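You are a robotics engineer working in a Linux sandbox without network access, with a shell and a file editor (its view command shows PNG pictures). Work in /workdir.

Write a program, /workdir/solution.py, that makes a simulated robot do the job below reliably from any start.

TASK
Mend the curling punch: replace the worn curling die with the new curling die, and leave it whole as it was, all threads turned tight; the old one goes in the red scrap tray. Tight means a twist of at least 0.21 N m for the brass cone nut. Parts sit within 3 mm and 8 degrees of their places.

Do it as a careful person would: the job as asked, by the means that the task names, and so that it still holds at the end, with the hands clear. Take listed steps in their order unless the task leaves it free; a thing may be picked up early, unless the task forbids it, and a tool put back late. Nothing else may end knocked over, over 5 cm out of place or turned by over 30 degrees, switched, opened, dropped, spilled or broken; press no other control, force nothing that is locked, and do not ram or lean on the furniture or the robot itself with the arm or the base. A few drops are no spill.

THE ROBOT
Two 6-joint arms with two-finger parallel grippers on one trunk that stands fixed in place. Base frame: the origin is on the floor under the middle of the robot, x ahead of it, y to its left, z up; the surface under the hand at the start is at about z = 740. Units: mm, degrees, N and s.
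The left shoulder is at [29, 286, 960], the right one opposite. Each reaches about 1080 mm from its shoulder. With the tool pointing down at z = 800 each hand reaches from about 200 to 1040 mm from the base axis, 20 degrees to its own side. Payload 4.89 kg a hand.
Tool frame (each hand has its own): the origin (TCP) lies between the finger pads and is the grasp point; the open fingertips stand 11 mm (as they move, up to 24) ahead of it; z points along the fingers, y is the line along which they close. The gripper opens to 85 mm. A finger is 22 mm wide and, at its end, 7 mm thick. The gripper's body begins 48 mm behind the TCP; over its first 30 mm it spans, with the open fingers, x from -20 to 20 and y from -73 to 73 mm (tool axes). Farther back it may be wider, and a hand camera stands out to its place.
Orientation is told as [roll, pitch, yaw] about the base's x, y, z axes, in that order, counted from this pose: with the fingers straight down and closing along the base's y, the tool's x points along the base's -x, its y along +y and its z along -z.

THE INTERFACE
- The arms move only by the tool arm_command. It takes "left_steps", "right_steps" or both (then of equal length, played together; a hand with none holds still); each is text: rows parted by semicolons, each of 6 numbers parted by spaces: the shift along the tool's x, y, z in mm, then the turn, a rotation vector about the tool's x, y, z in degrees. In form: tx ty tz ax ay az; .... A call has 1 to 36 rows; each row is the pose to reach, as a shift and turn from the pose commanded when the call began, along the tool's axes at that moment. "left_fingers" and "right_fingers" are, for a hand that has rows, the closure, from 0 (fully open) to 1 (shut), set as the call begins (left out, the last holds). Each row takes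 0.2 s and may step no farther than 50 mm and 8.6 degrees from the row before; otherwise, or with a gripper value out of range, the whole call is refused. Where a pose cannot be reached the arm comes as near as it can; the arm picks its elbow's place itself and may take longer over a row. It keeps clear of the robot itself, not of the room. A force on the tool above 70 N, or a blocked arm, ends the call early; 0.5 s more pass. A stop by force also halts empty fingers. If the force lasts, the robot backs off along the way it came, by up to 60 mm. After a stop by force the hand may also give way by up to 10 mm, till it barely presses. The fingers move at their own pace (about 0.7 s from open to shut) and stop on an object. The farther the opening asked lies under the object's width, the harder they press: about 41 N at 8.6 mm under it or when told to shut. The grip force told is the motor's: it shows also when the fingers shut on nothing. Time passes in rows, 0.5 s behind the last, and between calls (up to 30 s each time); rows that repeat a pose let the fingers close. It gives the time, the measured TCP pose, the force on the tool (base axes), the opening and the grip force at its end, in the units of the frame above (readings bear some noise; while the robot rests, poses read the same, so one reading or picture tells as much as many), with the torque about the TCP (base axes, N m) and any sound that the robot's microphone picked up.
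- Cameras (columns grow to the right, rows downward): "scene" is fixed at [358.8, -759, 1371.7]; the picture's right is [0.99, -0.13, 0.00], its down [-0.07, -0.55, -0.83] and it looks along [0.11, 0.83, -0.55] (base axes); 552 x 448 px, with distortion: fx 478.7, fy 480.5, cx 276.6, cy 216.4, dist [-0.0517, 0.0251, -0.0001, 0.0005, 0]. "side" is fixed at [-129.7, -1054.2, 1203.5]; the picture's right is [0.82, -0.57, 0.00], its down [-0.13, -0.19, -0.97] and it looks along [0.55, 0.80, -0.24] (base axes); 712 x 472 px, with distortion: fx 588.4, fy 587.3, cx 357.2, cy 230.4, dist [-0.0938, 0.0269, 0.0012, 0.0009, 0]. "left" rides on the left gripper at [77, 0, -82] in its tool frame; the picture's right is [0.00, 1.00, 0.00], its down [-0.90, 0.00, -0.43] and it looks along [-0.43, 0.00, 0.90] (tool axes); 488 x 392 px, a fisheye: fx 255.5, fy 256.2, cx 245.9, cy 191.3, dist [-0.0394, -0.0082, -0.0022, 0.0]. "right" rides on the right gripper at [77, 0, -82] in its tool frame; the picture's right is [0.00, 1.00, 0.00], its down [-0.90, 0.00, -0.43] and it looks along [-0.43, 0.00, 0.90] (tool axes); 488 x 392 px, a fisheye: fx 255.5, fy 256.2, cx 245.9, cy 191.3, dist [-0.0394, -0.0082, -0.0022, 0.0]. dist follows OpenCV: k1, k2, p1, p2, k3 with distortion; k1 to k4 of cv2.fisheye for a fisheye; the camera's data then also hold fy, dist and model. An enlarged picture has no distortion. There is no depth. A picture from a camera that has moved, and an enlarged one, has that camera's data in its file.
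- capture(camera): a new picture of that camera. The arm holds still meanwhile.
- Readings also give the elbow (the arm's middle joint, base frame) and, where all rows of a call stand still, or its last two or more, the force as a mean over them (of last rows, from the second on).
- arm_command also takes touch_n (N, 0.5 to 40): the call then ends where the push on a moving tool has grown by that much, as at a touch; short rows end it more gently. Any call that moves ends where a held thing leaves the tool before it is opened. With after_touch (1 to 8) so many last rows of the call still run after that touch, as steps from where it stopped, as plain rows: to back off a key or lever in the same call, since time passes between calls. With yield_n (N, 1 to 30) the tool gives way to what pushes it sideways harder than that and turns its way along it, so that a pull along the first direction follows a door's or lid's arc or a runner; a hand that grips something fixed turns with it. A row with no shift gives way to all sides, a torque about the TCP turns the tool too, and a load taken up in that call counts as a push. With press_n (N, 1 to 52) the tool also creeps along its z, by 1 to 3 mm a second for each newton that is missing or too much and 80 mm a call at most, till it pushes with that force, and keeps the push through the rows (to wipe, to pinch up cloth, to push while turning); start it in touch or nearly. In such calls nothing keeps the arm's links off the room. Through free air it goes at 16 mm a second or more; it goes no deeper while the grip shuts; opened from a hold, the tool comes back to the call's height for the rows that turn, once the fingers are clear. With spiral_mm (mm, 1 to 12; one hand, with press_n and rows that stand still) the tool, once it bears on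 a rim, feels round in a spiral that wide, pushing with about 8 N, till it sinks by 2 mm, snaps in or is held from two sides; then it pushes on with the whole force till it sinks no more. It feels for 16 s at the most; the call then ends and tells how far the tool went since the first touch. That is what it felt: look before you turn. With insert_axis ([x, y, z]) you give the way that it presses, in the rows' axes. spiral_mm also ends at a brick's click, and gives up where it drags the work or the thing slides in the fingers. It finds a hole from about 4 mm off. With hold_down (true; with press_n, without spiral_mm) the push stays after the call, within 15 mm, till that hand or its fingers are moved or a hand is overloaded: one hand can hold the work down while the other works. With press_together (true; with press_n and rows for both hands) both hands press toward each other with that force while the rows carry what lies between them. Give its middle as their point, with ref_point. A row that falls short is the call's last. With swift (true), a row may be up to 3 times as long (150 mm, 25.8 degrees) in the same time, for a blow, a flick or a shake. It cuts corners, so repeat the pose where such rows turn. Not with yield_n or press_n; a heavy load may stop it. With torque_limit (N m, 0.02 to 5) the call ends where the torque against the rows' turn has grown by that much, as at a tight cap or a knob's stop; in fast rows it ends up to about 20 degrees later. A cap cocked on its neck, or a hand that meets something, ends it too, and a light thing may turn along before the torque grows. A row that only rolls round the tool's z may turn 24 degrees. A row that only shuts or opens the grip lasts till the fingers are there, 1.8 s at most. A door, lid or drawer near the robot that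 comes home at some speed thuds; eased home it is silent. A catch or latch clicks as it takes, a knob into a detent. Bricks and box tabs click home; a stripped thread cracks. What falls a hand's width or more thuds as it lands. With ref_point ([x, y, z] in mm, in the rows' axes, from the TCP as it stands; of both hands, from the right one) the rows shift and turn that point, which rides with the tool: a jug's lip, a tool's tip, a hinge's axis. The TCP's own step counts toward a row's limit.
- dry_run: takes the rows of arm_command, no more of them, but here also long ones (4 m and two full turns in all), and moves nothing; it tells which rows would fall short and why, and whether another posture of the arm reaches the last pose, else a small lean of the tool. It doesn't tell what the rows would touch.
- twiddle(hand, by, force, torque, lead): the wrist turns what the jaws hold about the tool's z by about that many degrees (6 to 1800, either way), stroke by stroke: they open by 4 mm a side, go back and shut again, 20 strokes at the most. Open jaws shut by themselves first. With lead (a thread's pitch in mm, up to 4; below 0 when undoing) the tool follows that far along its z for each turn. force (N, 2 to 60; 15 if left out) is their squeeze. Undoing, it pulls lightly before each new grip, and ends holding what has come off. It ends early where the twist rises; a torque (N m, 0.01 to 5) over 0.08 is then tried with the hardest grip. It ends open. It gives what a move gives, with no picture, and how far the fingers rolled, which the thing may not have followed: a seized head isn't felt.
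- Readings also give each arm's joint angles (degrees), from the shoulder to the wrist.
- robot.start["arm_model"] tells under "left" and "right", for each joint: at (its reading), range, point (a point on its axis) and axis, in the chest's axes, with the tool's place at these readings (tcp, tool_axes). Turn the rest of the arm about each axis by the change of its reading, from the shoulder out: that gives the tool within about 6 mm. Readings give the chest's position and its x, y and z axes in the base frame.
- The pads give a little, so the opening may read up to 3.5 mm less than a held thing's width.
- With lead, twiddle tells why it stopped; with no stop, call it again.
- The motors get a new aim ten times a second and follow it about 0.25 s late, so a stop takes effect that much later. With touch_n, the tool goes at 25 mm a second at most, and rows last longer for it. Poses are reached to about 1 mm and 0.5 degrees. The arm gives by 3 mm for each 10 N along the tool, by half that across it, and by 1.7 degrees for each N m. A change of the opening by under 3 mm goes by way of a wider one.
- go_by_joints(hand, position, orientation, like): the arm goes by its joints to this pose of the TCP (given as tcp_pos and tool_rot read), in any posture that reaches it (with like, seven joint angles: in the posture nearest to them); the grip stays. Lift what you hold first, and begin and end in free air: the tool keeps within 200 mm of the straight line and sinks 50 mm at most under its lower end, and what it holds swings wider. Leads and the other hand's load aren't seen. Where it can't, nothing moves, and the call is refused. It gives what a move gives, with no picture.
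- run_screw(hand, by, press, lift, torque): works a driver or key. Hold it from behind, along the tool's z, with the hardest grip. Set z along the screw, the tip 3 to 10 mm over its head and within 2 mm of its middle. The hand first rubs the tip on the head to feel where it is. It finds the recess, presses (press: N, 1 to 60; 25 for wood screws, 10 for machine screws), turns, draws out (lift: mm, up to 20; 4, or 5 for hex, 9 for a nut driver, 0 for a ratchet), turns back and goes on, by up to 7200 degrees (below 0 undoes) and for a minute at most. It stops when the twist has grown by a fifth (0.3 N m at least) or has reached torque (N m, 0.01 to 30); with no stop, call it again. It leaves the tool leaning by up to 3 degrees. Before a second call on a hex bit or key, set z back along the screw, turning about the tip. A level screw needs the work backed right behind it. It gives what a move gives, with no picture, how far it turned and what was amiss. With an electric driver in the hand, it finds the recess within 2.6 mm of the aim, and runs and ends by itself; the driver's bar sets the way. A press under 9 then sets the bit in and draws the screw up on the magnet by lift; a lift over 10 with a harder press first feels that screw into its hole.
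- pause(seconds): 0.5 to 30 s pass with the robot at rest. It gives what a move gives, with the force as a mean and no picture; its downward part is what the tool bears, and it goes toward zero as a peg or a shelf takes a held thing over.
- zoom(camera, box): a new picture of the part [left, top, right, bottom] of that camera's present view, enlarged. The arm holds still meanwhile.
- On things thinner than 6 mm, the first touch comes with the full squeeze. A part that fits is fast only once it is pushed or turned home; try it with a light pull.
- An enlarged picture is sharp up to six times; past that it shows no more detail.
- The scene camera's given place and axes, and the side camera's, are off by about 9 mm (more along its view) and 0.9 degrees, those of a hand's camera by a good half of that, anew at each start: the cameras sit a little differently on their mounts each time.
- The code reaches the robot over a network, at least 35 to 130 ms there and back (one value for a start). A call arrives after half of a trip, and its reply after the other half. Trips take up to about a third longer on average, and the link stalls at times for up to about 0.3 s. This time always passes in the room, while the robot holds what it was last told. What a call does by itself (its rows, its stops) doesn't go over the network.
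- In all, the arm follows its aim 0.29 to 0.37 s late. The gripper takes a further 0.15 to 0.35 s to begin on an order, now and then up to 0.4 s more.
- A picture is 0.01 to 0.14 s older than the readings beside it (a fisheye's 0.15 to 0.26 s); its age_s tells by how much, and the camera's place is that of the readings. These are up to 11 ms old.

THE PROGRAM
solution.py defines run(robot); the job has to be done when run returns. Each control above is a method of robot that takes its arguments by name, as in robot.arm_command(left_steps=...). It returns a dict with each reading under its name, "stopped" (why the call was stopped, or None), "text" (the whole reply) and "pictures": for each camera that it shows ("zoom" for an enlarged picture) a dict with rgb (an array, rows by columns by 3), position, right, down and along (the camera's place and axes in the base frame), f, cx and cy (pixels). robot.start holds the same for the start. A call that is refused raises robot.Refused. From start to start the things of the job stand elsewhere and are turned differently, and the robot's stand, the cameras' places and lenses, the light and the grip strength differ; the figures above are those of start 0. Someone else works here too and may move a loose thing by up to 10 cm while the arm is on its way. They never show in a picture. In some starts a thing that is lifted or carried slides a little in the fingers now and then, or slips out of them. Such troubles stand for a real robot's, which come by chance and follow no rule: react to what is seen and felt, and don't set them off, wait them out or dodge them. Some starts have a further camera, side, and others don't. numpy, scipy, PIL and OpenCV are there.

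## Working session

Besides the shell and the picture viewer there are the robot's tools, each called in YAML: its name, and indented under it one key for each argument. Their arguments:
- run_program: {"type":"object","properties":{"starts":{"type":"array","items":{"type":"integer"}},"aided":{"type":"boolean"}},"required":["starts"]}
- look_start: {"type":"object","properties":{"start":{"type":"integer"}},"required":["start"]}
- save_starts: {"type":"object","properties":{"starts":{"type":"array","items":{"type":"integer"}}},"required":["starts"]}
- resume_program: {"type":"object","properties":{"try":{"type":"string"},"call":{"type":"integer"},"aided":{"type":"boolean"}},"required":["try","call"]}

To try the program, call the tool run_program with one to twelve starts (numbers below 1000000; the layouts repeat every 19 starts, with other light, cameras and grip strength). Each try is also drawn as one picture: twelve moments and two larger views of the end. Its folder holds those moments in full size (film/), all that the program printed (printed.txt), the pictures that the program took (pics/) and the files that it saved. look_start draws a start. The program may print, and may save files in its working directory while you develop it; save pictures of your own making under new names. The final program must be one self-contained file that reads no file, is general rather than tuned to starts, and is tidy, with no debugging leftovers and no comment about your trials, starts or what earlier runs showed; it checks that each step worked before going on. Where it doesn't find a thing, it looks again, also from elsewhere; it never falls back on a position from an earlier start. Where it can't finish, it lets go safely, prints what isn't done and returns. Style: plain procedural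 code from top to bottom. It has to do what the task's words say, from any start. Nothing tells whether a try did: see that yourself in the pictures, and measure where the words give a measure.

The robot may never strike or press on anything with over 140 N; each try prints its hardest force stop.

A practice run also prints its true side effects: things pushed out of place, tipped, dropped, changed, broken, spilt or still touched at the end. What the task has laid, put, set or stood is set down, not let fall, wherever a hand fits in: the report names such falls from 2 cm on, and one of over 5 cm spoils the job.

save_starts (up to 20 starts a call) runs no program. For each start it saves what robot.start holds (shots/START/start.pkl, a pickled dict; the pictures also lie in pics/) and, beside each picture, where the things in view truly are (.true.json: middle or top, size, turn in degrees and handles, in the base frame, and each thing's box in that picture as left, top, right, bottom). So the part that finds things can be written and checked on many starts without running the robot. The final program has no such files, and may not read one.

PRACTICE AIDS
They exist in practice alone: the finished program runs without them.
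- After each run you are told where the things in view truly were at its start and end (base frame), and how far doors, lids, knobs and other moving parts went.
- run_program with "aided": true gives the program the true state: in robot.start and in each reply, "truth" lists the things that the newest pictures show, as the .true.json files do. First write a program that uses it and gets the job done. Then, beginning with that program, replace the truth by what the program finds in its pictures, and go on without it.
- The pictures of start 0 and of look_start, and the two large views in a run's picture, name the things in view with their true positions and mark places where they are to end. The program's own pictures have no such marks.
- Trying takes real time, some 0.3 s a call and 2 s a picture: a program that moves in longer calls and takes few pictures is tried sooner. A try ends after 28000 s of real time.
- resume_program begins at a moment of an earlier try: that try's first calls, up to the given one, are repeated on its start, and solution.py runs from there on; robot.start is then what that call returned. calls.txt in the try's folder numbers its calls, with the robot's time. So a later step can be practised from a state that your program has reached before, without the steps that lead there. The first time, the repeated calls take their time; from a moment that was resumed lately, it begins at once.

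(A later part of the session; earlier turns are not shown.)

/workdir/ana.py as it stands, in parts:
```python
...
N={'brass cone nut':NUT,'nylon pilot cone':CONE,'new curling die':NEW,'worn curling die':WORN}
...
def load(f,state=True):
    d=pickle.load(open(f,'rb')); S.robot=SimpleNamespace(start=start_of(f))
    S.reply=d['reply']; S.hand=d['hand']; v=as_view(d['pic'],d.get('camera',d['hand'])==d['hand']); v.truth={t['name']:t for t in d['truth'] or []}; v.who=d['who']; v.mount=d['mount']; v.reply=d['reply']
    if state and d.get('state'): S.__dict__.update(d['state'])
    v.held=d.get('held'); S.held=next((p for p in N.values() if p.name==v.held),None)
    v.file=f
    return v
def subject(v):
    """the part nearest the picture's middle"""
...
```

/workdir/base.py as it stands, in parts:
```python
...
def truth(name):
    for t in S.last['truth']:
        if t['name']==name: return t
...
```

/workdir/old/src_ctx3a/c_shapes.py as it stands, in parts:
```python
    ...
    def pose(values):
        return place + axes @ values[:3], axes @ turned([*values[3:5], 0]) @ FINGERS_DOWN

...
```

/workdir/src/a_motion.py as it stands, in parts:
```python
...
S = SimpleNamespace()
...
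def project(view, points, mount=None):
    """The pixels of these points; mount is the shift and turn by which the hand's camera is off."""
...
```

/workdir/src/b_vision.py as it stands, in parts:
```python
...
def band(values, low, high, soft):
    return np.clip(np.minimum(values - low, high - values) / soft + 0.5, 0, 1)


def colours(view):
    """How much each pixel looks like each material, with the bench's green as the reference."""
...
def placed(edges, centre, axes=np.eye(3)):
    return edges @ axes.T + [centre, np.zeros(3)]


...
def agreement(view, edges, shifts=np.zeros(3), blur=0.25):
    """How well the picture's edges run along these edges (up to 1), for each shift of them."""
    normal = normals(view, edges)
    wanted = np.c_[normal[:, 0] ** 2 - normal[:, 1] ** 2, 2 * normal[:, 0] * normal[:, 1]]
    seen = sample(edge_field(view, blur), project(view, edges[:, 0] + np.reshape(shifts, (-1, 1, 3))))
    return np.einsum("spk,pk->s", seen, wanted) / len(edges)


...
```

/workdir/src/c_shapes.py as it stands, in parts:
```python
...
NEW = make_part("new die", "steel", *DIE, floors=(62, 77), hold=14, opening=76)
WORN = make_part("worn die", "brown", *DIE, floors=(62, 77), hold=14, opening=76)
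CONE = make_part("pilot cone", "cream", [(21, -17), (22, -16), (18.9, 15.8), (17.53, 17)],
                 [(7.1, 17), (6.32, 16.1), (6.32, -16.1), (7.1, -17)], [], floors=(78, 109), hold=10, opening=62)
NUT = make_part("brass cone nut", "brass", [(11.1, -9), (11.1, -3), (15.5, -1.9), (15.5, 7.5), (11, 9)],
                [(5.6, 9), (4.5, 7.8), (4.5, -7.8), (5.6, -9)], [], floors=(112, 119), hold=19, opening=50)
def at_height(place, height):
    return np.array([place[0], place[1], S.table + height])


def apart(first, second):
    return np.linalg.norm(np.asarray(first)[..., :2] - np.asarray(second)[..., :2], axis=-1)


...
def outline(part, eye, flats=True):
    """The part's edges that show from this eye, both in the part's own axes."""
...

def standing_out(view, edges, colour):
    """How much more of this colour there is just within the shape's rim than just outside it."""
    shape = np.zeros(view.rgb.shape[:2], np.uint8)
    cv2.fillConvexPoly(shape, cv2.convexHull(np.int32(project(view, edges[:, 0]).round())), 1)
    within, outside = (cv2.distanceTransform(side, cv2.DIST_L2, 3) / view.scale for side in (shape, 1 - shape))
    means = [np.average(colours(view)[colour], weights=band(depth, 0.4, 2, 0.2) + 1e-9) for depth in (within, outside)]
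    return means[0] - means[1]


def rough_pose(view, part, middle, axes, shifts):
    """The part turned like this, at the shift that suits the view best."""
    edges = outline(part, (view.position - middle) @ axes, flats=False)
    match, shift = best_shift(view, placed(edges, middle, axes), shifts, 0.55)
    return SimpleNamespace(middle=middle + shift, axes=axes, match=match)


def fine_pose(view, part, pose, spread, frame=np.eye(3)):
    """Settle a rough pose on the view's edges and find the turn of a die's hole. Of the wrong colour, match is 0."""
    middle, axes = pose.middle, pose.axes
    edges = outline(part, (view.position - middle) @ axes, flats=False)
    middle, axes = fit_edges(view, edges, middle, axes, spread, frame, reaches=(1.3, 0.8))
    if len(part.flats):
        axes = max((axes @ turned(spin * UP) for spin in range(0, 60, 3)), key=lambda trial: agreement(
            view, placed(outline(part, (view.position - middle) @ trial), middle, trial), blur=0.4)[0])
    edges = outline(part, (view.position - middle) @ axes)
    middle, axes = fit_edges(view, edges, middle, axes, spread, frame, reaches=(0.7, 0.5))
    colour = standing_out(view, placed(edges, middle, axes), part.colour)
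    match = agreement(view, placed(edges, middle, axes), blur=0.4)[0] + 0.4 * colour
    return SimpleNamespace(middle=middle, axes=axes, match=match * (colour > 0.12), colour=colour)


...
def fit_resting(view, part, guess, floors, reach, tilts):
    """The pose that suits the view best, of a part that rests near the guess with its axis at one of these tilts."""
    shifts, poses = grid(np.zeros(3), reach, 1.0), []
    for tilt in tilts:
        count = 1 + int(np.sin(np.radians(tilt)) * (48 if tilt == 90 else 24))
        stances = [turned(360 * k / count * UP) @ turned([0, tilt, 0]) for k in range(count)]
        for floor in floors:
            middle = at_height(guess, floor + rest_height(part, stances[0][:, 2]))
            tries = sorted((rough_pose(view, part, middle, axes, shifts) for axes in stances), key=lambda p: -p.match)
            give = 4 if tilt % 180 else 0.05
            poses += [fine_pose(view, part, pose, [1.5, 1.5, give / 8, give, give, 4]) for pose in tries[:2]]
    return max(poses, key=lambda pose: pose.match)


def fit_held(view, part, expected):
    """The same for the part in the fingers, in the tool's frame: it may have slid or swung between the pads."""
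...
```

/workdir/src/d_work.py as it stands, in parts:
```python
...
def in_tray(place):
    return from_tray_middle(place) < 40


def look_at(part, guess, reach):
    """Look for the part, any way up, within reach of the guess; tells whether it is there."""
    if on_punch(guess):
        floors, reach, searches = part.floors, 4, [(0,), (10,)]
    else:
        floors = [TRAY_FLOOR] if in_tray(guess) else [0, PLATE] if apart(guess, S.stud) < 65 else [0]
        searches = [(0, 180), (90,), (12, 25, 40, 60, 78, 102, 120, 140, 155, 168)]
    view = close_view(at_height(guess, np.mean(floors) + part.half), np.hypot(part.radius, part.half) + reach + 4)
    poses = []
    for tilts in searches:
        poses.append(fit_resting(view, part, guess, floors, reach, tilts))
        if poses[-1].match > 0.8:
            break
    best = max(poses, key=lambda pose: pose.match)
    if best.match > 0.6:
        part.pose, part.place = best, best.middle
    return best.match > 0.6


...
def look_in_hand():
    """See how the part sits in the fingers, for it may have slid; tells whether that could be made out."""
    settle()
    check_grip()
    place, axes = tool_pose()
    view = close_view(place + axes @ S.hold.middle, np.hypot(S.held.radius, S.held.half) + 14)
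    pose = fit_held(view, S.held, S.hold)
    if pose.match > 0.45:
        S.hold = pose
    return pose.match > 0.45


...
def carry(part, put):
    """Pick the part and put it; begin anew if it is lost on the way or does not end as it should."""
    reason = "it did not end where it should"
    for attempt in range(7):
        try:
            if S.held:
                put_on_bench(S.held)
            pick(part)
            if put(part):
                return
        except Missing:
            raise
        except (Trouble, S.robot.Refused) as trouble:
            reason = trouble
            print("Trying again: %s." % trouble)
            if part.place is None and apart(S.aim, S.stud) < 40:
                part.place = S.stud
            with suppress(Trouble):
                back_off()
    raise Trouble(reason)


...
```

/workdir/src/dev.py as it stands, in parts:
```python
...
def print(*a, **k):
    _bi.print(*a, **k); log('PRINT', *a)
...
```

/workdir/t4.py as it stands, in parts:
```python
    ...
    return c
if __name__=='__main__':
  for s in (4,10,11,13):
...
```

View /workdir/pics/m.png

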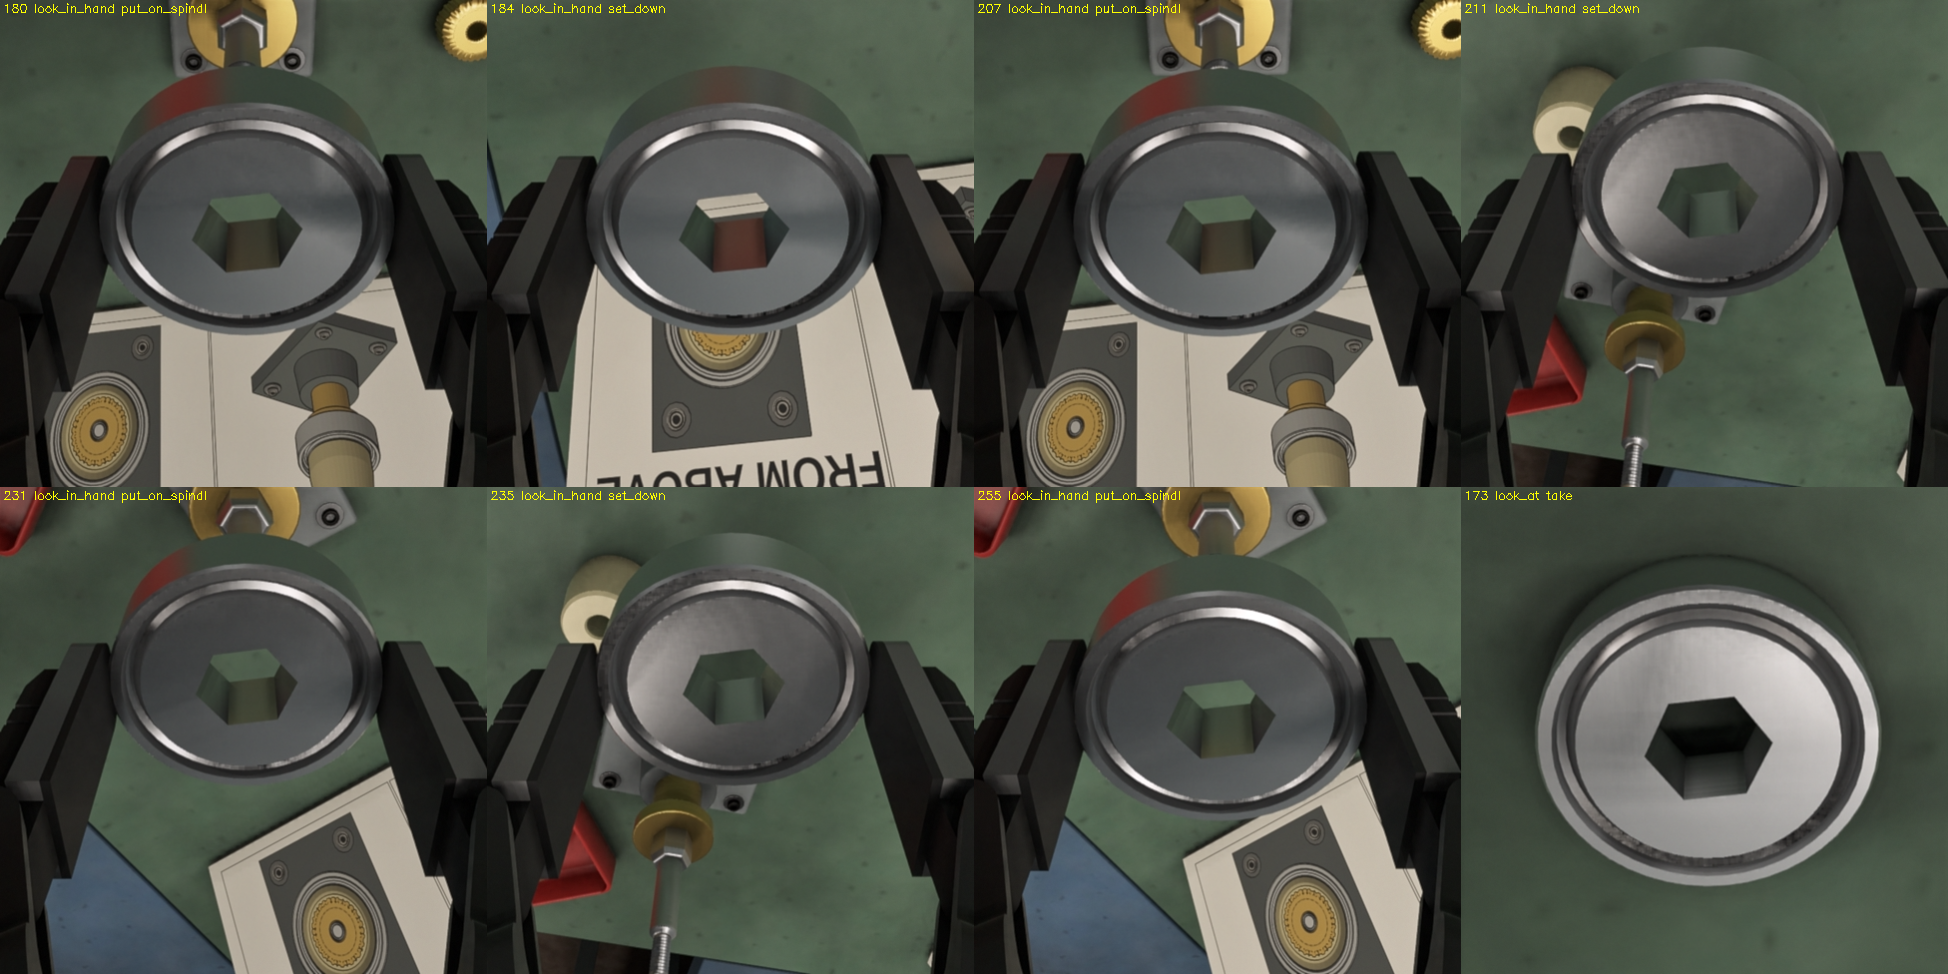

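```bash
cd /workdir && nproc && free -g | head -2 && cat t13.py && grep -h ">> fit_resting" runs/017_*/log.txt | sed -E 's/middle=.*axes=/ /' | sort | awk '{print $3,$4,$(NF-1),$NF}' | sort -k1,2 -k4 | awk '{a[$1" "$2]=a[$1" "$2]" "substr($3,7)"/"substr($4,8)} END{for(k in a) print k, a[k]}'
```

```text
2
               total        used        free      shared  buff/cache   available
Mem:               3           0           3           0           0           3
# whole-dataset check: held and resting fits against the truth
from ana import *
from collections import defaultdict
pat=sys.argv[1]; only=sys.argv[2] if len(sys.argv)>2 else ''
res=defaultdict(list)
for f in sorted(glob.glob('runs/%s/v*.pkl'%pat)):
    v=load(f)
    if v.model or 'measure_stud' in v.who or 'measure_seat' in v.who: continue
    p,t=subject(v)
    if p is None or only not in p.name: continue
    c=np.array(t['centre'])
    if v.held:
        if 20<t['tilt']<160: continue
        r=fit_held(v,p,SimpleNamespace(middle=np.array([0,0,p.hold]),axes=FINGERS_DOWN if t['tilt']<90 else np.eye(3)))
        e=v.tool[0]+v.tool[1]@r.middle-c; ax=v.tool[1]@r.axes
        res[p.name,'held'].append([*(e@v.tool[1]),np.degrees(ax[:,2]@v.tool[1][:,0]),r.match,r.colour])
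        if abs(res[p.name,'held'][-1][3])>2.5+t['tilt'] or np.abs(e).max()>1.6: print(f,p.name,t['tilt'],np.array(res[p.name,'held'][-1]))
    else:
        on=apart(c,S.stud)<10
        fl=[c[2]-740-p.half] if t['tilt']%180<3 else [0]
        rs=[fit_resting(v,p,c+[3,-2,0],fl,8,[tl]) for tl in (0,180)+(() if on or t['tilt']==0 else (90,))]
        k=0 if t['tilt']<45 else 1 if t['tilt']>135 else 2; r=rs[k]; other=max(x.match for x in rs if x is not r)
        res[p.name,'punch' if on else ['up','flipped','lying'][k]].append([*(r.middle-c),r.match,r.match-other,r.colour])
        if r.match-other<0.05 or apart(r.middle,c)>1.6: print(f,p.name,t['tilt'],np.array(res[p.name,'punch' if on else ['up','flipped','lying'][k]][-1]))
for k,a in sorted(res.items()):
    a=np.array(a); print(k,len(a),'\n  mean',a.mean(0),'sd',a.std(0),'\n  min',a.min(0),'max',a.max(0))
new die  0.00/-0.06 0.00/-0.07 0.00/-0.07 0.00/0.07 0.00/0.10 0.88/0.29 0.86/0.30 0.91/0.35 0.95/0.41 1.15/0.58 1.13/0.59 1.10/0.60 1.10/0.60 1.17/0.60 1.11/0.61 1.11/0.61 1.12/0.61 1.14/0.61 1.12/0.62 1.12/0.62 1.19/0.62 1.19/0.63 1.16/0.64 1.19/0.64 1.16/0.65 1.16/0.66 1.17/0.66 1.18/0.66 1.18/0.66 1.18/0.67 1.18/0.67
worn die  1.12/0.67 1.15/0.67 1.16/0.77 1.06/0.87 1.08/0.88 1.09/0.88 1.23/0.88 1.09/0.89 1.11/0.91 1.11/0.91 1.12/0.91 1.12/0.91
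pilot cone  1.24/0.87 1.25/0.88 1.21/0.90 1.24/0.90 1.24/0.90 1.25/0.90 1.20/0.91 1.26/0.91 1.19/0.92 1.23/0.92 1.24/0.93 1.15/0.95 1.21/0.95 1.15/0.96 1.18/0.96 1.20/0.96 1.21/0.96 1.24/0.97 1.25/0.97 1.14/0.98
brass cone  0.86/0.61 0.93/0.63 0.93/0.64 0.96/0.64 0.99/0.64 0.91/0.66 0.92/0.68 0.84/0.69 0.86/0.70 0.99/0.70 0.89/0.72 0.92/0.74 1.04/0.74 0.96/0.75 0.98/0.75 1.06/0.80 1.06/0.80 0.86/0.81 0.87/0.81 0.95/0.82 0.95/0.84 0.95/0.89
```

```bash
cd /workdir && for s in 0 19 21 23; do echo == $s; grep -B2 -E ">> fit_resting new.*(match=0\.|colour=0\.[0-4])" runs/017_start$s/log.txt | grep -v '^--' | grep -v move | cut -c1-170;  done
```

```text
== 0
#198 zoom close_view<look_at<take<pick new c 575 -228 748 y67 t0 | nylon 425 11 757 y-105 t0 | brass 510 19 749 y95 t0 | worn  399 -188 752 y-105 t0 | red s 397 -187 751 
   >> fit_resting new die middle=[583.64, -170.19, 748.08] axes=[0.0, 0.0, 1.0] match=0.00 colour=-0.06 
   >> fit_resting new die middle=[575.38, -166.22, 769.27] axes=[0.96, -0.27, 0.0] match=0.00 colour=-0.07 
   >> fit_resting new die middle=[584.57, -170.19, 754.19] axes=[-0.18, 0.15, 0.97] match=0.00 colour=-0.07 
#239 zoom close_view<look_at<put_on_spindle<carry new c 485 -90 810 y93 t0 | nylon 425 11 757 y-105 t0 | brass 510 19 749 y95 t0 | worn  399 -188 752 y-105 t0 | red s 397
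   >> fit_resting new die middle=[484.88, -89.61, 810.08] axes=[0.0, 0.0, 1.0] match=0.91 colour=0.35 
== 19
#191 zoom close_view<look_at<take<pick new c 576 -170 748 y67 t0 | nylon 425 10 757 y-109 t0 | brass 508 20 749 y96 t0 | worn  398 -188 752 y-102 t0 | red s 397 -187 751 
   >> fit_resting new die middle=[480.73, -88.64, 809.79] axes=[0.0, 0.0, 1.0] match=0.00 colour=0.10 
   >> fit_resting new die middle=[480.92, -90.44, 814.53] axes=[-0.11, -0.15, 0.98] match=0.00 colour=0.07 
#262 zoom close_view<look_at<put_on_spindle<carry new c 485 -90 810 y31 t0 | nylon 425 10 757 y-109 t0 | brass 508 20 749 y96 t0 | worn  398 -188 752 y-102 t0 | red s 397
   >> fit_resting new die middle=[484.9, -89.73, 809.79] axes=[0.0, -0.0, 1.0] match=0.86 colour=0.30 
== 21
#189 zoom close_view<look_at<put_on_spindle<carry new c 385 60 810 y86 t0 | nylon 353 268 757 y-150 t0 | brass 404 201 749 y152 t0 | worn  418 -41 752 y-63 t0 | red s 418
   >> fit_resting new die middle=[385.32, 59.98, 810.23] axes=[0.0, 0.0, 1.0] match=0.95 colour=0.41 
== 23
#190 zoom close_view<look_at<put_on_spindle<carry new c 668 -18 810 y169 t0 | nylon 773 22 757 y-165 t0 | brass 717 83 749 y87 t0 | worn  626 -151 752 y-153 t0 | red s 62
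   >> fit_resting new die middle=[668.31, -17.56, 810.14] axes=[0.0, 0.0, 1.0] match=0.88 colour=0.29 
```

```bash
cd /workdir && cat > t16.py <<'EOF'
# edge and colour scores of every part model on every close view, against the truth
from ana import *
from multiprocessing import Pool
def scores(v,p,r):
    e=placed(outline(p,(v.position-r.middle)@r.axes),r.middle,r.axes)
    shape=np.zeros(v.rgb.shape[:2],np.uint8); cv2.fillConvexPoly(shape,cv2.convexHull(np.int32(project(v,e[:,0]).round())),1)
    m=colours(v)[p.colour][shape>0].mean() if shape.any() else 0
    return agreement(v,e,blur=0.4)[0],standing_out(v,e,p.colour),m
def one(f):
    v=load(f)
    if v.model or v.held or 'measure_stud' in v.who: return []
    # guess: the point the picture is centred on
    p,t=subject(v); out=[]
    ray=v.axes@np.r_[(np.array(v.rgb.shape[1::-1])/2-v.centre)/v.focal,1]
    if 'measure_seat' in v.who or p is None:
        g=v.position+ray*(760-v.position[2])/ray[2]; g2=v.position+ray*(820-v.position[2])/ray[2]
        c=S.stud if apart(g2,S.stud)<25 else g; p=t=None
    else: c=np.array(t['centre'])
    on=apart(c,S.stud)<10
    v.scale=v.focal[0]/np.linalg.norm(at_height(c,80 if on else 10)-v.position) if p is None else v.scale
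    for q in (NEW,WORN,CONE,NUT):
        fl=q.floors if on else [4] if (S.tray is not None and in_tray(c)) else [0]
        true=q is p
        if on and q is not p and any(N.get(k) is q and apart(x['centre'],c)<10 for k,x in v.truth.items() if 'centre' in x): continue
        rs=[fit_resting(v,q,c+[2,-1,0],fl,4 if on else 8,tl) for tl in (([0],) if on else ([0,180],[90]) if (not true or t['tilt']%180>5) else ([0,180],))]
        sc=[scores(v,q,r) for r in rs]; k=int(np.argmax([s[0]+0.4*s[1] for s in sc]))
        out.append((f,q.name,p and p.name,t and t['tilt'],bool(on),*sc[k],float(np.linalg.norm(rs[k].middle-c)),float(rs[k].axes[2,2])))
    return out
if __name__=='__main__':
    fs=[f for pat in sys.argv[2:] for f in sorted(glob.glob('runs/%s/v*.pkl'%pat))]
    with Pool(2) as P: res=sum(P.map(one,fs,4),[])
    pickle.dump(res,open(sys.argv[1],'wb'))
EOF
python3 - <<'EOF'
p='/workdir/src/c_shapes.py'; s=open(p).read()
a='''    return SimpleNamespace(middle=middle, axes=axes, match=match * (colour > 0.12), colour=colour)'''
assert a in s
s=s.replace(a,'''    return SimpleNamespace(middle=middle, axes=axes, match=match, colour=colour)''')
open(p,'w').write(s)
EOF
ls runs/017_start0/v*.pkl | wc -l; time python3 t16.py /tmp/sc0.pkl '017_start19'
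```

```text
59
real	0m57.453s
user	1m48.729s
sys	0m1.135s
```

```bash
cd /workdir && python3 - <<'EOF'
import pickle,numpy as np,cv2
ims=[]
for f in ['017_start19/v191','017_start19/v262','017_start23/v190','017_start0/v239']:
    ims.append(np.array(pickle.load(open('runs/%s.pkl'%f,'rb'))['pic']['rgb']))
cv2.imwrite('pics/m.png',np.hstack(ims)[...,::-1])
EOF
```

```text
(no output)
```

View /workdir/pics/m.png

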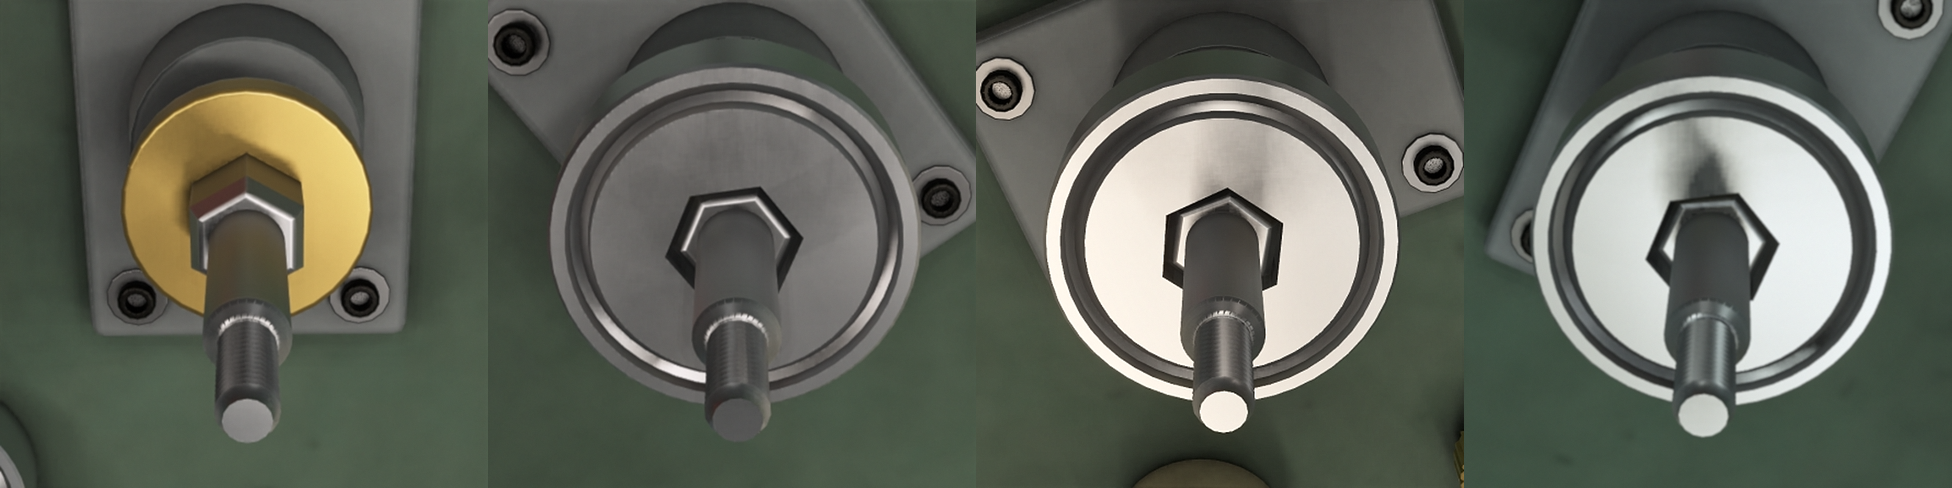

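```bash
cd /workdir && (timeout 560 python3 t16.py /tmp/sc1.pkl '017_start2[13]' '017_start0' '016_start23' '016_start29'; echo done) 2>&1 | tail -3
```

```text
done
```

```bash
cd /workdir && ls -la /tmp/sc*.pkl; cat > t17.py <<'EOF'
import pickle,sys,numpy as np
from collections import defaultdict
np.set_printoptions(precision=2,suppress=True,linewidth=200)
res=sum((pickle.load(open(f,'rb')) for f in sys.argv[1:]),[])
g=defaultdict(list)
for f,q,p,tilt,on,e,c,m,err,zz in res:
    kind=('TRUE '+('on' if on else 'up' if tilt<5 else 'flip' if tilt>175 else 'lying')) if q==p else 'false:'+str(p)[:9]+(' on' if on else '')
    g[q,kind].append((e,c,m,e+0.4*c,err,f))
for k in sorted(g):
    a=np.array([x[:5] for x in g[k]]); fs=[x[5] for x in g[k]]
    if k[1].startswith('TRUE'): print('%-10s %-20s n=%3d min e,c,m,sum'%(k[0][:10],k[1],len(a)),a[:,:4].min(0),'maxerr %.1f'%a[:,4].max(),fs[a[:,3].argmin()][5:])
    else: i=a[:,3].argmax(); j=(a[:,3]*(a[:,1]>0.12)).argmax(); print('%-10s %-20s n=%3d top'%(k[0][:10],k[1],len(a)),a[i,:4],'gated',a[j,:4] if a[j,1]>0.12 else '-',fs[j][5:])
EOF
python3 t17.py /tmp/sc*.pkl
```

```text
-rw-r--r-- 1 agent agent 10819 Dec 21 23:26 /tmp/sc0.pkl
-rw-r--r-- 1 agent agent 61148 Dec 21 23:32 /tmp/sc1.pkl
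brass cone TRUE flip            n= 10 min e,c,m,sum [0.67 0.51 0.62 0.92] maxerr 0.8 016_start29/v206.pkl
brass cone TRUE lying           n=  5 min e,c,m,sum [0.41 0.41 0.66 0.58] maxerr 1.8 016_start23/v178.pkl
brass cone TRUE on              n= 34 min e,c,m,sum [0.54 0.61 0.65 0.85] maxerr 0.9 017_start23/v390.pkl
brass cone TRUE up              n= 33 min e,c,m,sum [0.53 0.63 0.69 0.85] maxerr 1.0 016_start29/v272.pkl
brass cone false:None           n=  1 top [0.07 0.   0.   0.07] gated - 017_start0/v198.pkl
brass cone false:None on        n=  5 top [ 0.05 -0.04  0.    0.03] gated - 017_start19/v164.pkl
brass cone false:new die        n= 34 top [0.36 0.   0.   0.36] gated - 017_start19/v170.pkl
brass cone false:new die on     n=  4 top [-0.02  0.    0.   -0.02] gated - 017_start19/v262.pkl
brass cone false:pilot con      n= 48 top [0.43 0.02 0.06 0.44] gated - 017_start19/v130.pkl
brass cone false:pilot con on   n= 10 top [ 0.13 -0.01  0.02  0.13] gated - 017_start19/v115.pkl
brass cone false:worn die       n=  4 top [0.29 0.01 0.04 0.3 ] gated - 017_start19/v157.pkl
brass cone false:worn die on    n=  8 top [-0.01 -0.    0.   -0.01] gated - 017_start19/v137.pkl
new die    TRUE flip            n=  5 min e,c,m,sum [0.86 0.55 0.79 1.08] maxerr 1.1 016_start23/v586.pkl
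new die    TRUE on              n=  4 min e,c,m,sum [0.72 0.29 0.88 0.84] maxerr 0.6 017_start19/v262.pkl
new die    TRUE up              n= 29 min e,c,m,sum [0.86 0.58 0.76 1.1 ] maxerr 1.0 017_start0/v225.pkl
new die    false:None           n=  1 top [ 0.16 -0.03  0.02  0.15] gated - 017_start0/v198.pkl
new die    false:None on        n=  5 top [0.26 0.1  0.38 0.29] gated - 017_start19/v164.pkl
new die    false:brass con      n= 48 top [0.28 0.01 0.02 0.28] gated - 017_start19/v108.pkl
new die    false:brass con on   n= 12 top [0.24 0.07 0.14 0.27] gated - 017_start19/v036.pkl
new die    false:pilot con      n= 48 top [0.3 0.  0.  0.3] gated - 017_start19/v130.pkl
new die    false:pilot con on   n=  6 top [ 0.44 -0.19  0.05  0.36] gated - 017_start19/v115.pkl
new die    false:worn die       n=  4 top [0.89 0.   0.   0.89] gated - 017_start19/v157.pkl
new die    false:worn die on    n=  8 top [ 0.73 -0.22  0.1   0.64] gated - 017_start19/v137.pkl
pilot cone TRUE flip            n=  5 min e,c,m,sum [0.86 0.82 0.9  1.18] maxerr 0.5 016_start23/v473.pkl
pilot cone TRUE lying           n= 12 min e,c,m,sum [0.47 0.63 0.88 0.78] maxerr 4.9 016_start23/v368.pkl
pilot cone TRUE on              n= 10 min e,c,m,sum [0.73 0.88 0.86 1.12] maxerr 0.8 017_start21/v211.pkl
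pilot cone TRUE up              n= 31 min e,c,m,sum [0.78 0.85 0.89 1.15] maxerr 0.9 016_start29/v397.pkl
pilot cone false:None           n=  1 top [0.2 0.  0.  0.2] gated - 017_start0/v198.pkl
pilot cone false:None on        n=  5 top [ 0.15 -0.02  0.08  0.14] gated - 017_start19/v164.pkl
pilot cone false:brass con      n= 48 top [0.29 0.01 0.04 0.29] gated - 017_start19/v108.pkl
pilot cone false:new die        n= 34 top [0.66 0.07 0.08 0.69] gated [0.59 0.16 0.45 0.65] 016_start23/v543.pkl
pilot cone false:new die on     n=  4 top [0.32 0.05 0.08 0.34] gated - 017_start19/v262.pkl
pilot cone false:worn die       n=  4 top [0.52 0.   0.   0.52] gated - 017_start19/v157.pkl
pilot cone false:worn die on    n=  8 top [0.34 0.   0.02 0.34] gated - 017_start19/v137.pkl
worn die   TRUE on              n=  8 min e,c,m,sum [0.71 0.87 0.8  1.06] maxerr 0.5 017_start21/v140.pkl
worn die   TRUE up              n=  4 min e,c,m,sum [0.85 0.67 0.78 1.12] maxerr 0.9 017_start19/v157.pkl
worn die   false:None           n=  1 top [0.16 0.   0.   0.16] gated - 017_start0/v198.pkl
worn die   false:None on        n=  5 top [0.26 0.   0.02 0.26] gated - 017_start19/v164.pkl
worn die   false:brass con      n= 48 top [0.28 0.01 0.05 0.28] gated - 017_start19/v108.pkl
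worn die   false:brass con on   n= 22 top [0.27 0.   0.05 0.27] gated - 017_start19/v306.pkl
worn die   false:new die        n= 34 top [0.94 0.   0.   0.94] gated - 017_start19/v170.pkl
worn die   false:new die on     n=  4 top [0.78 0.   0.   0.78] gated - 017_start19/v262.pkl
worn die   false:pilot con      n= 48 top [0.3 0.  0.  0.3] gated - 017_start19/v130.pkl
worn die   false:pilot con on   n=  4 top [ 0.47 -0.01  0.01  0.46] gated - 017_start19/v284.pkl
```

```bash
cd /workdir && python3 - <<'EOF'
p='/workdir/src/c_shapes.py'; s=open(p).read()
def rep(a,b):
    global s
    assert s.count(a)==1,(a,s.count(a))
    s=s.replace(a,b)
i=s.index('def standing_out'); j=s.index('def rough_pose')
s=s[:i]+'''def with_colour(view, part, pose):
    """A pose's match with the colour counted in: it must fill the shape, and should end at the shape's rim."""
    points = outline(part, (view.position - pose.middle) @ pose.axes)[:, 0] @ pose.axes.T + pose.middle
    shape = np.zeros(view.rgb.shape[:2], np.uint8)
    cv2.fillConvexPoly(shape, cv2.convexHull(np.int32(project(view, points).round())), 1)
    rims = [band(cv2.distanceTransform(side, cv2.DIST_L2, 3) / view.scale, 0.4, 2, 0.2) for side in (shape, 1 - shape)]
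    fill, within, outside = (np.average(colours(view)[part.colour], weights=area + 1e-9) for area in [shape] + rims)
    return (pose.match + 0.4 * (within - outside)) * (fill > 0.3)


'''+s[j:]
rep('''    """Settle a rough pose on the view's edges and find the turn of a die's hole. Of the wrong colour, match is 0."""''','''    """Settle a rough pose on the view's edges, and find the turn of a die's hole."""''')
rep('''    colour = standing_out(view, placed(edges, middle, axes), part.colour)
    match = agreement(view, placed(edges, middle, axes), blur=0.4)[0] + 0.4 * colour
    return SimpleNamespace(middle=middle, axes=axes, match=match, colour=colour)
''','''    return SimpleNamespace(middle=middle, axes=axes, match=agreement(view, placed(edges, middle, axes), blur=0.4)[0])
''')
rep('''    return max(poses, key=lambda pose: pose.match)


def fit_held''','''    for pose in poses:
        pose.match = with_colour(view, part, pose)
    return max(poses, key=lambda pose: pose.match)


def fit_held''')
open(p,'w').write(s)
p='/workdir/src/d_work.py'; s=open(p).read()
rep('''    if best.match > 0.6:
        part.pose, part.place = best, best.middle
    return best.match > 0.6''','''    if best.match > 0.53:
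        part.pose, part.place = best, best.middle
    return best.match > 0.53''')
rep('''    if pose.match > 0.45:
        S.hold = pose
    return pose.match > 0.45''','''    if pose.match > 0.32:
        S.hold = pose
    return pose.match > 0.32''')
rep('''            if part.place is None and apart(S.aim, S.stud) < 40:''','''            if S.held is None and part.place is None and apart(S.aim, S.stud) < 40:''')
open(p,'w').write(s)
EOF
grep -h ">> fit_held" runs/01[67]_*/log.txt | awk '{print $3,$4, substr($(NF-1),7)-0.4*substr($NF,8)}' | sort -k1,2 -k3n | awk '{a[$1" "$2]=a[$1" "$2]" "sprintf("%.2f",$3)} END{for(k in a) print k, a[k]}' | cut -c1-250; grep -E "run_nut_down|tighten|nut_height|PRINT|unscrew" runs/017_start23/log.txt | grep -E "roll<(run|tigh|unscr)|>>" | cut -c1-230 | tail -75
```

```text
new die  -0.05 -0.03 -0.01 -0.01 -0.00 -0.00 -0.00 0.00 0.00 0.00 0.01 0.70 0.72 0.76 0.77 0.78 0.80 0.80 0.80 0.81 0.83 0.85 0.87 0.88 0.88 0.88 0.91
worn die  0.82 0.86 0.87 0.87
pilot cone  0.65 0.66 0.68 0.69 0.69 0.71 0.71 0.71 0.71 0.71 0.73 0.73 0.75 0.75 0.75 0.75 0.75 0.78 0.78 0.78 0.78 0.79 0.79 0.83 0.84 0.84 0.84 0.85 0.86
brass cone  0.52 0.55 0.55 0.55 0.57 0.58 0.59 0.59 0.59 0.61 0.62 0.62 0.62 0.65 0.65 0.68 0.68 0.68 0.69 0.70 0.70 0.71 0.71 0.71 0.72 0.72 0.72 0.74 0.76 0.78 0.78
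#280 roll<run_nut_down<put_nut_on<carry t=543.9 p=[668.1, -18.0, 880.7] r=[0.1, -0.1, 55.8] F=[0.9, 0.1, 0.0] T=[-0.02, 0.03, -0.13] w=31.0 g=43.2 stopped in row 6 (left hand): the torque grew by the amount asked
   >> nut_height 0.00 
#289 roll<tighten_nut<put_nut_on<carry t=560.0 p=[668.0, -17.9, 879.6] r=[-0.1, 0.0, 20.5] F=[0.9, -0.9, -0.3] T=[0.03, -0.06, -0.15] w=30.3 g=43.1 stopped in row 8 (left hand): the torque grew by the amount asked
#290 roll<tighten_nut<put_nut_on<carry t=561.2 p=[668.0, -17.9, 879.6] r=[-0.1, 0.0, 20.3] F=[3.7, -1.7, -1.0] T=[0.03, 0.03, 0.16] w=30.3 g=42.3 
#291 roll<tighten_nut<put_nut_on<carry t=562.3 p=[667.9, -17.9, 879.6] r=[-0.1, -0.1, 19.0] F=[0.4, 0.1, -0.5] T=[-0.02, -0.03, 0.16] w=30.3 g=43.1 
#292 roll<tighten_nut<put_nut_on<carry t=563.5 p=[667.9, -17.9, 879.6] r=[-0.1, -0.2, 18.2] F=[2.3, 0.1, 1.7] T=[0.06, 0.05, 0.15] w=30.3 g=43.0 
#293 roll<tighten_nut<put_nut_on<carry t=564.7 p=[667.8, -17.9, 879.6] r=[-0.1, -0.3, 17.4] F=[3.3, -1.2, 2.5] T=[0.04, 0.02, 0.16] w=30.3 g=42.6 
#294 roll<tighten_nut<put_nut_on<carry t=565.9 p=[667.8, -17.9, 879.6] r=[-0.1, -0.1, 16.1] F=[1.4, -0.3, 2.3] T=[-0.03, -0.07, 0.1] w=30.3 g=43.4 
#295 roll<tighten_nut<put_nut_on<carry t=567.1 p=[667.8, -17.9, 879.5] r=[-0.1, -0.1, 15.2] F=[0.5, 0.6, -0.3] T=[0.11, 0.07, 0.15] w=30.3 g=42.9 
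#296 roll<tighten_nut<put_nut_on<carry t=568.2 p=[667.8, -17.9, 879.5] r=[-0.1, -0.1, 14.2] F=[-0.6, 0.3, 0.6] T=[0.02, 0.07, 0.25] w=30.3 g=42.3 
#297 roll<tighten_nut<put_nut_on<carry t=569.4 p=[667.8, -17.9, 879.5] r=[-0.1, -0.2, 13.4] F=[4.2, -1.3, 0.1] T=[0.0, 0.07, 0.21] w=30.3 g=42.4 
#298 roll<tighten_nut<put_nut_on<carry t=570.5 p=[667.7, -17.9, 879.5] r=[-0.1, -0.2, 12.1] F=[-0.3, -1.2, -0.3] T=[0.04, -0.08, 0.2] w=30.3 g=42.6 
#299 roll<tighten_nut<put_nut_on<carry t=571.7 p=[667.7, -17.9, 879.5] r=[-0.1, -0.2, 11.4] F=[0.2, -0.2, 0.1] T=[0.01, 0.11, 0.21] w=30.3 g=42.8 
#300 roll<tighten_nut<put_nut_on<carry t=572.9 p=[667.7, -17.9, 879.5] r=[-0.1, -0.2, 10.1] F=[0.8, 0.2, 0.2] T=[0.02, -0.08, 0.23] w=30.3 g=42.7 
#301 roll<tighten_nut<put_nut_on<carry t=574.0 p=[667.7, -17.9, 879.5] r=[-0.1, -0.3, 9.5] F=[2.2, -2.1, 1.0] T=[0.1, -0.05, 0.16] w=30.3 g=42.9 
#302 roll<tighten_nut<put_nut_on<carry t=575.2 p=[667.8, -17.9, 879.5] r=[0.0, 0.3, 8.3] F=[-3.3, 0.8, 1.5] T=[-0.09, 0.04, 0.25] w=30.3 g=42.9 
#303 roll<tighten_nut<put_nut_on<carry t=576.4 p=[667.7, -17.9, 879.5] r=[0.0, -0.1, 7.4] F=[0.1, 0.8, -0.3] T=[-0.01, 0.04, 0.29] w=30.3 g=42.7 
#304 roll<tighten_nut<put_nut_on<carry t=578.4 p=[667.8, -17.9, 879.5] r=[0.0, 0.0, 6.1] F=[0.4, -0.8, -3.3] T=[-0.05, -0.14, 0.13] w=30.3 g=42.7 
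#305 roll<tighten_nut<put_nut_on<carry t=579.6 p=[667.8, -17.9, 879.5] r=[0.0, 0.0, 5.4] F=[-1.5, 0.7, -0.6] T=[-0.03, -0.04, 0.26] w=30.3 g=43.0 
#306 roll<tighten_nut<put_nut_on<carry t=580.8 p=[667.8, -17.9, 879.5] r=[0.0, 0.0, 4.2] F=[-0.8, 1.7, -0.1] T=[0.06, -0.04, 0.28] w=30.6 g=42.7 
#307 roll<tighten_nut<put_nut_on<carry t=581.9 p=[667.8, -17.9, 879.5] r=[0.0, 0.1, 3.5] F=[0.4, 0.2, -2.9] T=[0.05, 0.09, 0.28] w=30.6 g=43.0 
#308 roll<tighten_nut<put_nut_on<carry t=583.1 p=[667.8, -17.8, 879.5] r=[0.0, 0.1, 2.4] F=[0.7, -1.4, 0.1] T=[0.09, 0.06, 0.27] w=30.6 g=42.4 
#309 roll<tighten_nut<put_nut_on<carry t=584.3 p=[667.8, -17.8, 879.5] r=[0.0, 0.1, 1.3] F=[-0.1, -0.1, 0.8] T=[0.1, -0.05, 0.29] w=30.6 g=42.6 
#310 roll<tighten_nut<put_nut_on<carry t=585.5 p=[667.8, -17.8, 879.6] r=[0.0, 0.1, 0.5] F=[-1.1, 0.2, -0.1] T=[0.07, 0.03, 0.3] w=30.6 g=42.8 
#311 roll<tighten_nut<put_nut_on<carry t=586.6 p=[667.8, -17.8, 879.6] r=[0.0, 0.1, -0.6] F=[0.8, 0.3, -0.1] T=[0.04, 0.02, 0.25] w=30.6 g=42.7 
#312 roll<tighten_nut<put_nut_on<carry t=587.8 p=[667.9, -17.8, 879.6] r=[0.1, 0.2, -1.7] F=[-4.1, 1.0, 1.2] T=[-0.03, 0.01, 0.38] w=30.6 g=43.6 
   >> nut_height -1.75 
   >> nut_height -1.50 
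#328 roll<unscrew_nut<take<pick t=612.9 p=[667.8, -17.6, 879.4] r=[0.0, -0.1, 124.3] F=[0.0, 0.1, 3.2] T=[0.03, -0.01, -0.03] w=30.3 g=42.5 
#335 roll<unscrew_nut<take<pick t=628.0 p=[668.1, -17.4, 879.5] r=[0.0, 0.1, 124.3] F=[-2.1, 0.2, 0.1] T=[-0.03, 0.04, -0.01] w=30.8 g=42.4 
#342 roll<unscrew_nut<take<pick t=643.0 p=[667.9, -17.5, 881.7] r=[0.0, 0.0, 124.3] F=[0.0, 0.4, 2.7] T=[-0.02, 0.03, -0.05] w=30.8 g=42.6 
#349 roll<unscrew_nut<take<pick t=658.3 p=[667.7, -17.3, 882.2] r=[0.0, -0.1, 124.5] F=[-1.4, 5.5, 3.1] T=[0.16, 0.0, -0.05] w=30.3 g=42.6 
#357 roll<unscrew_nut<take<pick t=675.0 p=[667.7, -17.4, 883.9] r=[0.0, -0.1, 124.4] F=[3.1, 1.8, 0.3] T=[-0.01, 0.0, -0.04] w=30.9 g=42.6 
#364 roll<unscrew_nut<take<pick t=690.3 p=[667.3, -16.8, 883.9] r=[0.0, -0.2, 124.6] F=[-0.6, 2.6, 0.1] T=[0.0, 0.01, -0.03] w=31.0 g=42.7 
#371 roll<unscrew_nut<take<pick t=706.0 p=[667.7, -17.2, 885.5] r=[-0.2, 0.0, 124.4] F=[0.1, 1.9, 2.2] T=[0.01, 0.02, -0.05] w=30.9 g=42.7 
#378 roll<unscrew_nut<take<pick t=721.3 p=[667.7, -16.9, 884.8] r=[0.2, -0.2, 124.4] F=[-1.3, 1.8, -1.2] T=[0.03, 0.06, -0.06] w=30.7 g=42.9 
   >> nut_height 7.25 
#399 roll<run_nut_down<put_nut_on<carry t=760.0 p=[668.2, -17.9, 886.3] r=[0.1, -0.2, -176.0] F=[-0.8, 1.3, 5.1] T=[0.02, -0.01, 0.02] w=30.4 g=43.1 
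#404 roll<run_nut_down<put_nut_on<carry t=772.1 p=[668.7, -17.9, 883.4] r=[0.0, 0.0, -175.6] F=[3.1, 1.1, 3.3] T=[-0.01, 0.04, 0.09] w=30.9 g=41.8 
#409 roll<run_nut_down<put_nut_on<carry t=784.0 p=[667.9, -17.8, 882.7] r=[-0.1, 0.1, -175.9] F=[-0.1, 2.8, 0.1] T=[-0.01, 0.01, 0.02] w=30.9 g=42.6 
#414 roll<run_nut_down<put_nut_on<carry t=797.0 p=[667.8, -17.8, 881.4] r=[0.0, 0.1, -175.7] F=[0.7, 3.1, 1.1] T=[-0.01, -0.02, 0.01] w=30.5 g=42.5 
#419 roll<run_nut_down<put_nut_on<carry t=810.2 p=[668.4, -18.0, 881.4] r=[-0.2, 0.0, -175.9] F=[1.1, -0.8, -0.9] T=[0.16, -0.02, -0.06] w=31.0 g=42.9 
#424 roll<run_nut_down<put_nut_on<carry t=821.6 p=[667.5, -17.8, 880.8] r=[-0.1, -0.2, -175.9] F=[-4.2, 3.1, 0.8] T=[-0.07, 0.0, 0.02] w=31.0 g=42.9 
#429 roll<run_nut_down<put_nut_on<carry t=834.3 p=[667.2, -17.8, 879.7] r=[0.1, -0.1, -175.9] F=[-0.8, 0.0, 0.1] T=[0.07, -0.02, -0.05] w=30.6 g=42.7 
#434 roll<run_nut_down<put_nut_on<carry t=843.9 p=[667.3, -19.1, 881.2] r=[-0.3, -0.2, 54.3] F=[0.7, -2.1, 0.4] T=[0.03, 0.04, -0.08] w=30.3 g=42.9 stopped in row 6 (left hand): the torque grew by the amount asked
   >> nut_height 0.00 
#443 roll<tighten_nut<put_nut_on<carry t=860.6 p=[668.3, -17.9, 880.6] r=[-0.2, -0.1, 22.3] F=[0.2, -0.4, -0.4] T=[-0.07, -0.08, -0.16] w=30.5 g=42.7 stopped in row 9 (left hand): the torque grew by the amount asked
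#444 roll<tighten_nut<put_nut_on<carry t=861.8 p=[668.3, -17.9, 880.6] r=[-0.2, -0.1, 22.2] F=[-0.2, 0.7, -0.3] T=[-0.04, -0.1, 0.13] w=30.5 g=42.6 
#445 roll<tighten_nut<put_nut_on<carry t=863.0 p=[668.3, -17.9, 880.6] r=[-0.1, -0.1, 21.2] F=[-0.9, 0.4, -0.2] T=[-0.09, -0.09, 0.13] w=30.5 g=42.8 
#446 roll<tighten_nut<put_nut_on<carry t=864.1 p=[668.3, -17.9, 880.6] r=[-0.2, -0.1, 20.3] F=[0.8, -0.1, 1.6] T=[-0.01, -0.04, 0.16] w=30.5 g=43.3 
#447 roll<tighten_nut<put_nut_on<carry t=865.3 p=[668.3, -17.9, 880.6] r=[-0.2, -0.1, 19.0] F=[0.1, -0.7, 2.5] T=[0.0, -0.05, 0.18] w=30.5 g=43.0 
#448 roll<tighten_nut<put_nut_on<carry t=866.5 p=[668.3, -17.9, 880.6] r=[-0.2, 0.0, 18.3] F=[0.2, 0.0, 3.8] T=[0.08, 0.13, 0.12] w=30.5 g=43.1 
#449 roll<tighten_nut<put_nut_on<carry t=867.6 p=[668.3, -17.9, 880.6] r=[-0.2, 0.0, 17.1] F=[-0.5, 0.6, 2.7] T=[0.0, -0.09, 0.17] w=30.5 g=42.3 
#450 roll<tighten_nut<put_nut_on<carry t=868.8 p=[668.3, -17.9, 880.6] r=[-0.2, 0.0, 16.4] F=[-0.2, 0.1, 3.8] T=[-0.07, 0.01, 0.17] w=30.5 g=42.8 
#451 roll<tighten_nut<put_nut_on<carry t=870.0 p=[668.2, -17.6, 880.5] r=[-0.2, 0.0, 15.1] F=[-1.2, -2.3, 3.3] T=[0.01, 0.03, 0.25] w=30.5 g=42.8 
#452 roll<tighten_nut<put_nut_on<carry t=871.1 p=[668.2, -17.6, 880.5] r=[-0.2, 0.0, 14.3] F=[0.9, -4.0, 1.8] T=[0.08, 0.1, 0.2] w=30.5 g=43.0 
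#453 roll<tighten_nut<put_nut_on<carry t=872.3 p=[668.2, -17.7, 880.5] r=[-0.2, 0.1, 13.2] F=[-0.3, 0.3, 2.8] T=[0.06, 0.06, 0.25] w=30.5 g=42.4 
#454 roll<tighten_nut<put_nut_on<carry t=873.5 p=[668.2, -17.6, 880.5] r=[-0.2, 0.1, 12.4] F=[1.6, -3.5, 2.5] T=[0.03, 0.08, 0.22] w=30.5 g=43.2 
#455 roll<tighten_nut<put_nut_on<carry t=874.6 p=[668.2, -17.7, 880.5] r=[-0.2, 0.1, 11.2] F=[1.1, 0.1, -0.3] T=[-0.03, 0.01, 0.25] w=30.5 g=42.8 
#456 roll<tighten_nut<put_nut_on<carry t=875.8 p=[668.2, -17.7, 880.5] r=[-0.2, 0.1, 10.3] F=[1.5, -0.7, -0.7] T=[0.13, 0.03, 0.26] w=30.5 g=42.7 
#457 roll<tighten_nut<put_nut_on<carry t=877.0 p=[668.3, -17.7, 880.5] r=[-0.1, 0.2, 9.2] F=[-3.5, 0.9, 0.8] T=[-0.04, 0.0, 0.26] w=30.5 g=42.2 
#458 roll<tighten_nut<put_nut_on<carry t=878.1 p=[668.2, -17.7, 880.5] r=[-0.1, -0.1, 8.5] F=[-3.5, 3.8, 2.0] T=[0.04, 0.14, 0.25] w=30.5 g=42.9 
#459 roll<tighten_nut<put_nut_on<carry t=879.3 p=[668.3, -17.7, 880.5] r=[-0.1, 0.0, 7.5] F=[0.3, 2.4, 0.6] T=[0.0, 0.04, 0.25] w=30.5 g=42.8 
#460 roll<tighten_nut<put_nut_on<carry t=880.5 p=[668.3, -17.7, 880.5] r=[-0.1, 0.0, 6.4] F=[-1.7, 3.7, -0.6] T=[-0.13, -0.01, 0.29] w=30.5 g=42.4 
#461 roll<tighten_nut<put_nut_on<carry t=881.7 p=[668.2, -17.7, 880.5] r=[0.0, 0.0, 5.3] F=[-1.8, 2.6, 2.4] T=[0.02, -0.03, 0.27] w=30.5 g=42.5 
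#462 roll<tighten_nut<put_nut_on<carry t=882.8 p=[668.3, -17.7, 880.4] r=[0.0, 0.0, 4.5] F=[-3.7, 1.5, 3.0] T=[-0.03, 0.06, 0.29] w=30.5 g=43.4 
#463 roll<tighten_nut<put_nut_on<carry t=884.0 p=[668.4, -17.7, 880.4] r=[0.1, 0.1, 3.4] F=[-2.4, 0.3, 1.1] T=[0.14, 0.01, 0.26] w=30.5 g=42.9 
#464 roll<tighten_nut<put_nut_on<carry t=885.2 p=[668.3, -17.7, 880.4] r=[0.0, -0.3, 2.3] F=[-1.7, 0.8, 1.2] T=[-0.08, 0.07, 0.32] w=30.5 g=43.1 
#465 roll<tighten_nut<put_nut_on<carry t=886.4 p=[668.2, -17.7, 880.4] r=[0.0, -0.4, 1.4] F=[0.6, -0.9, 0.9] T=[0.11, -0.09, 0.26] w=30.5 g=42.8 
#466 roll<tighten_nut<put_nut_on<carry t=887.5 p=[668.2, -17.7, 880.4] r=[0.0, -0.4, 0.3] F=[-0.8, -1.5, 0.1] T=[0.14, -0.06, 0.23] w=30.5 g=43.0 
#467 roll<tighten_nut<put_nut_on<carry t=889.6 p=[668.3, -17.7, 880.5] r=[0.0, -0.4, -0.7] F=[0.4, 0.0, -5.3] T=[0.23, -0.05, 0.09] w=30.5 g=42.9 
#468 roll<tighten_nut<put_nut_on<carry t=890.8 p=[668.2, -17.7, 880.5] r=[0.0, -0.4, -1.6] F=[3.0, -0.2, -5.0] T=[-0.19, -0.02, 0.33] w=30.5 g=42.9 
   >> nut_height -1.25 
   >> PRINT The punch is mended; the nut bore a twist of 0.33 N m.
   >> PRINT robot time 900.4 real 1296
```

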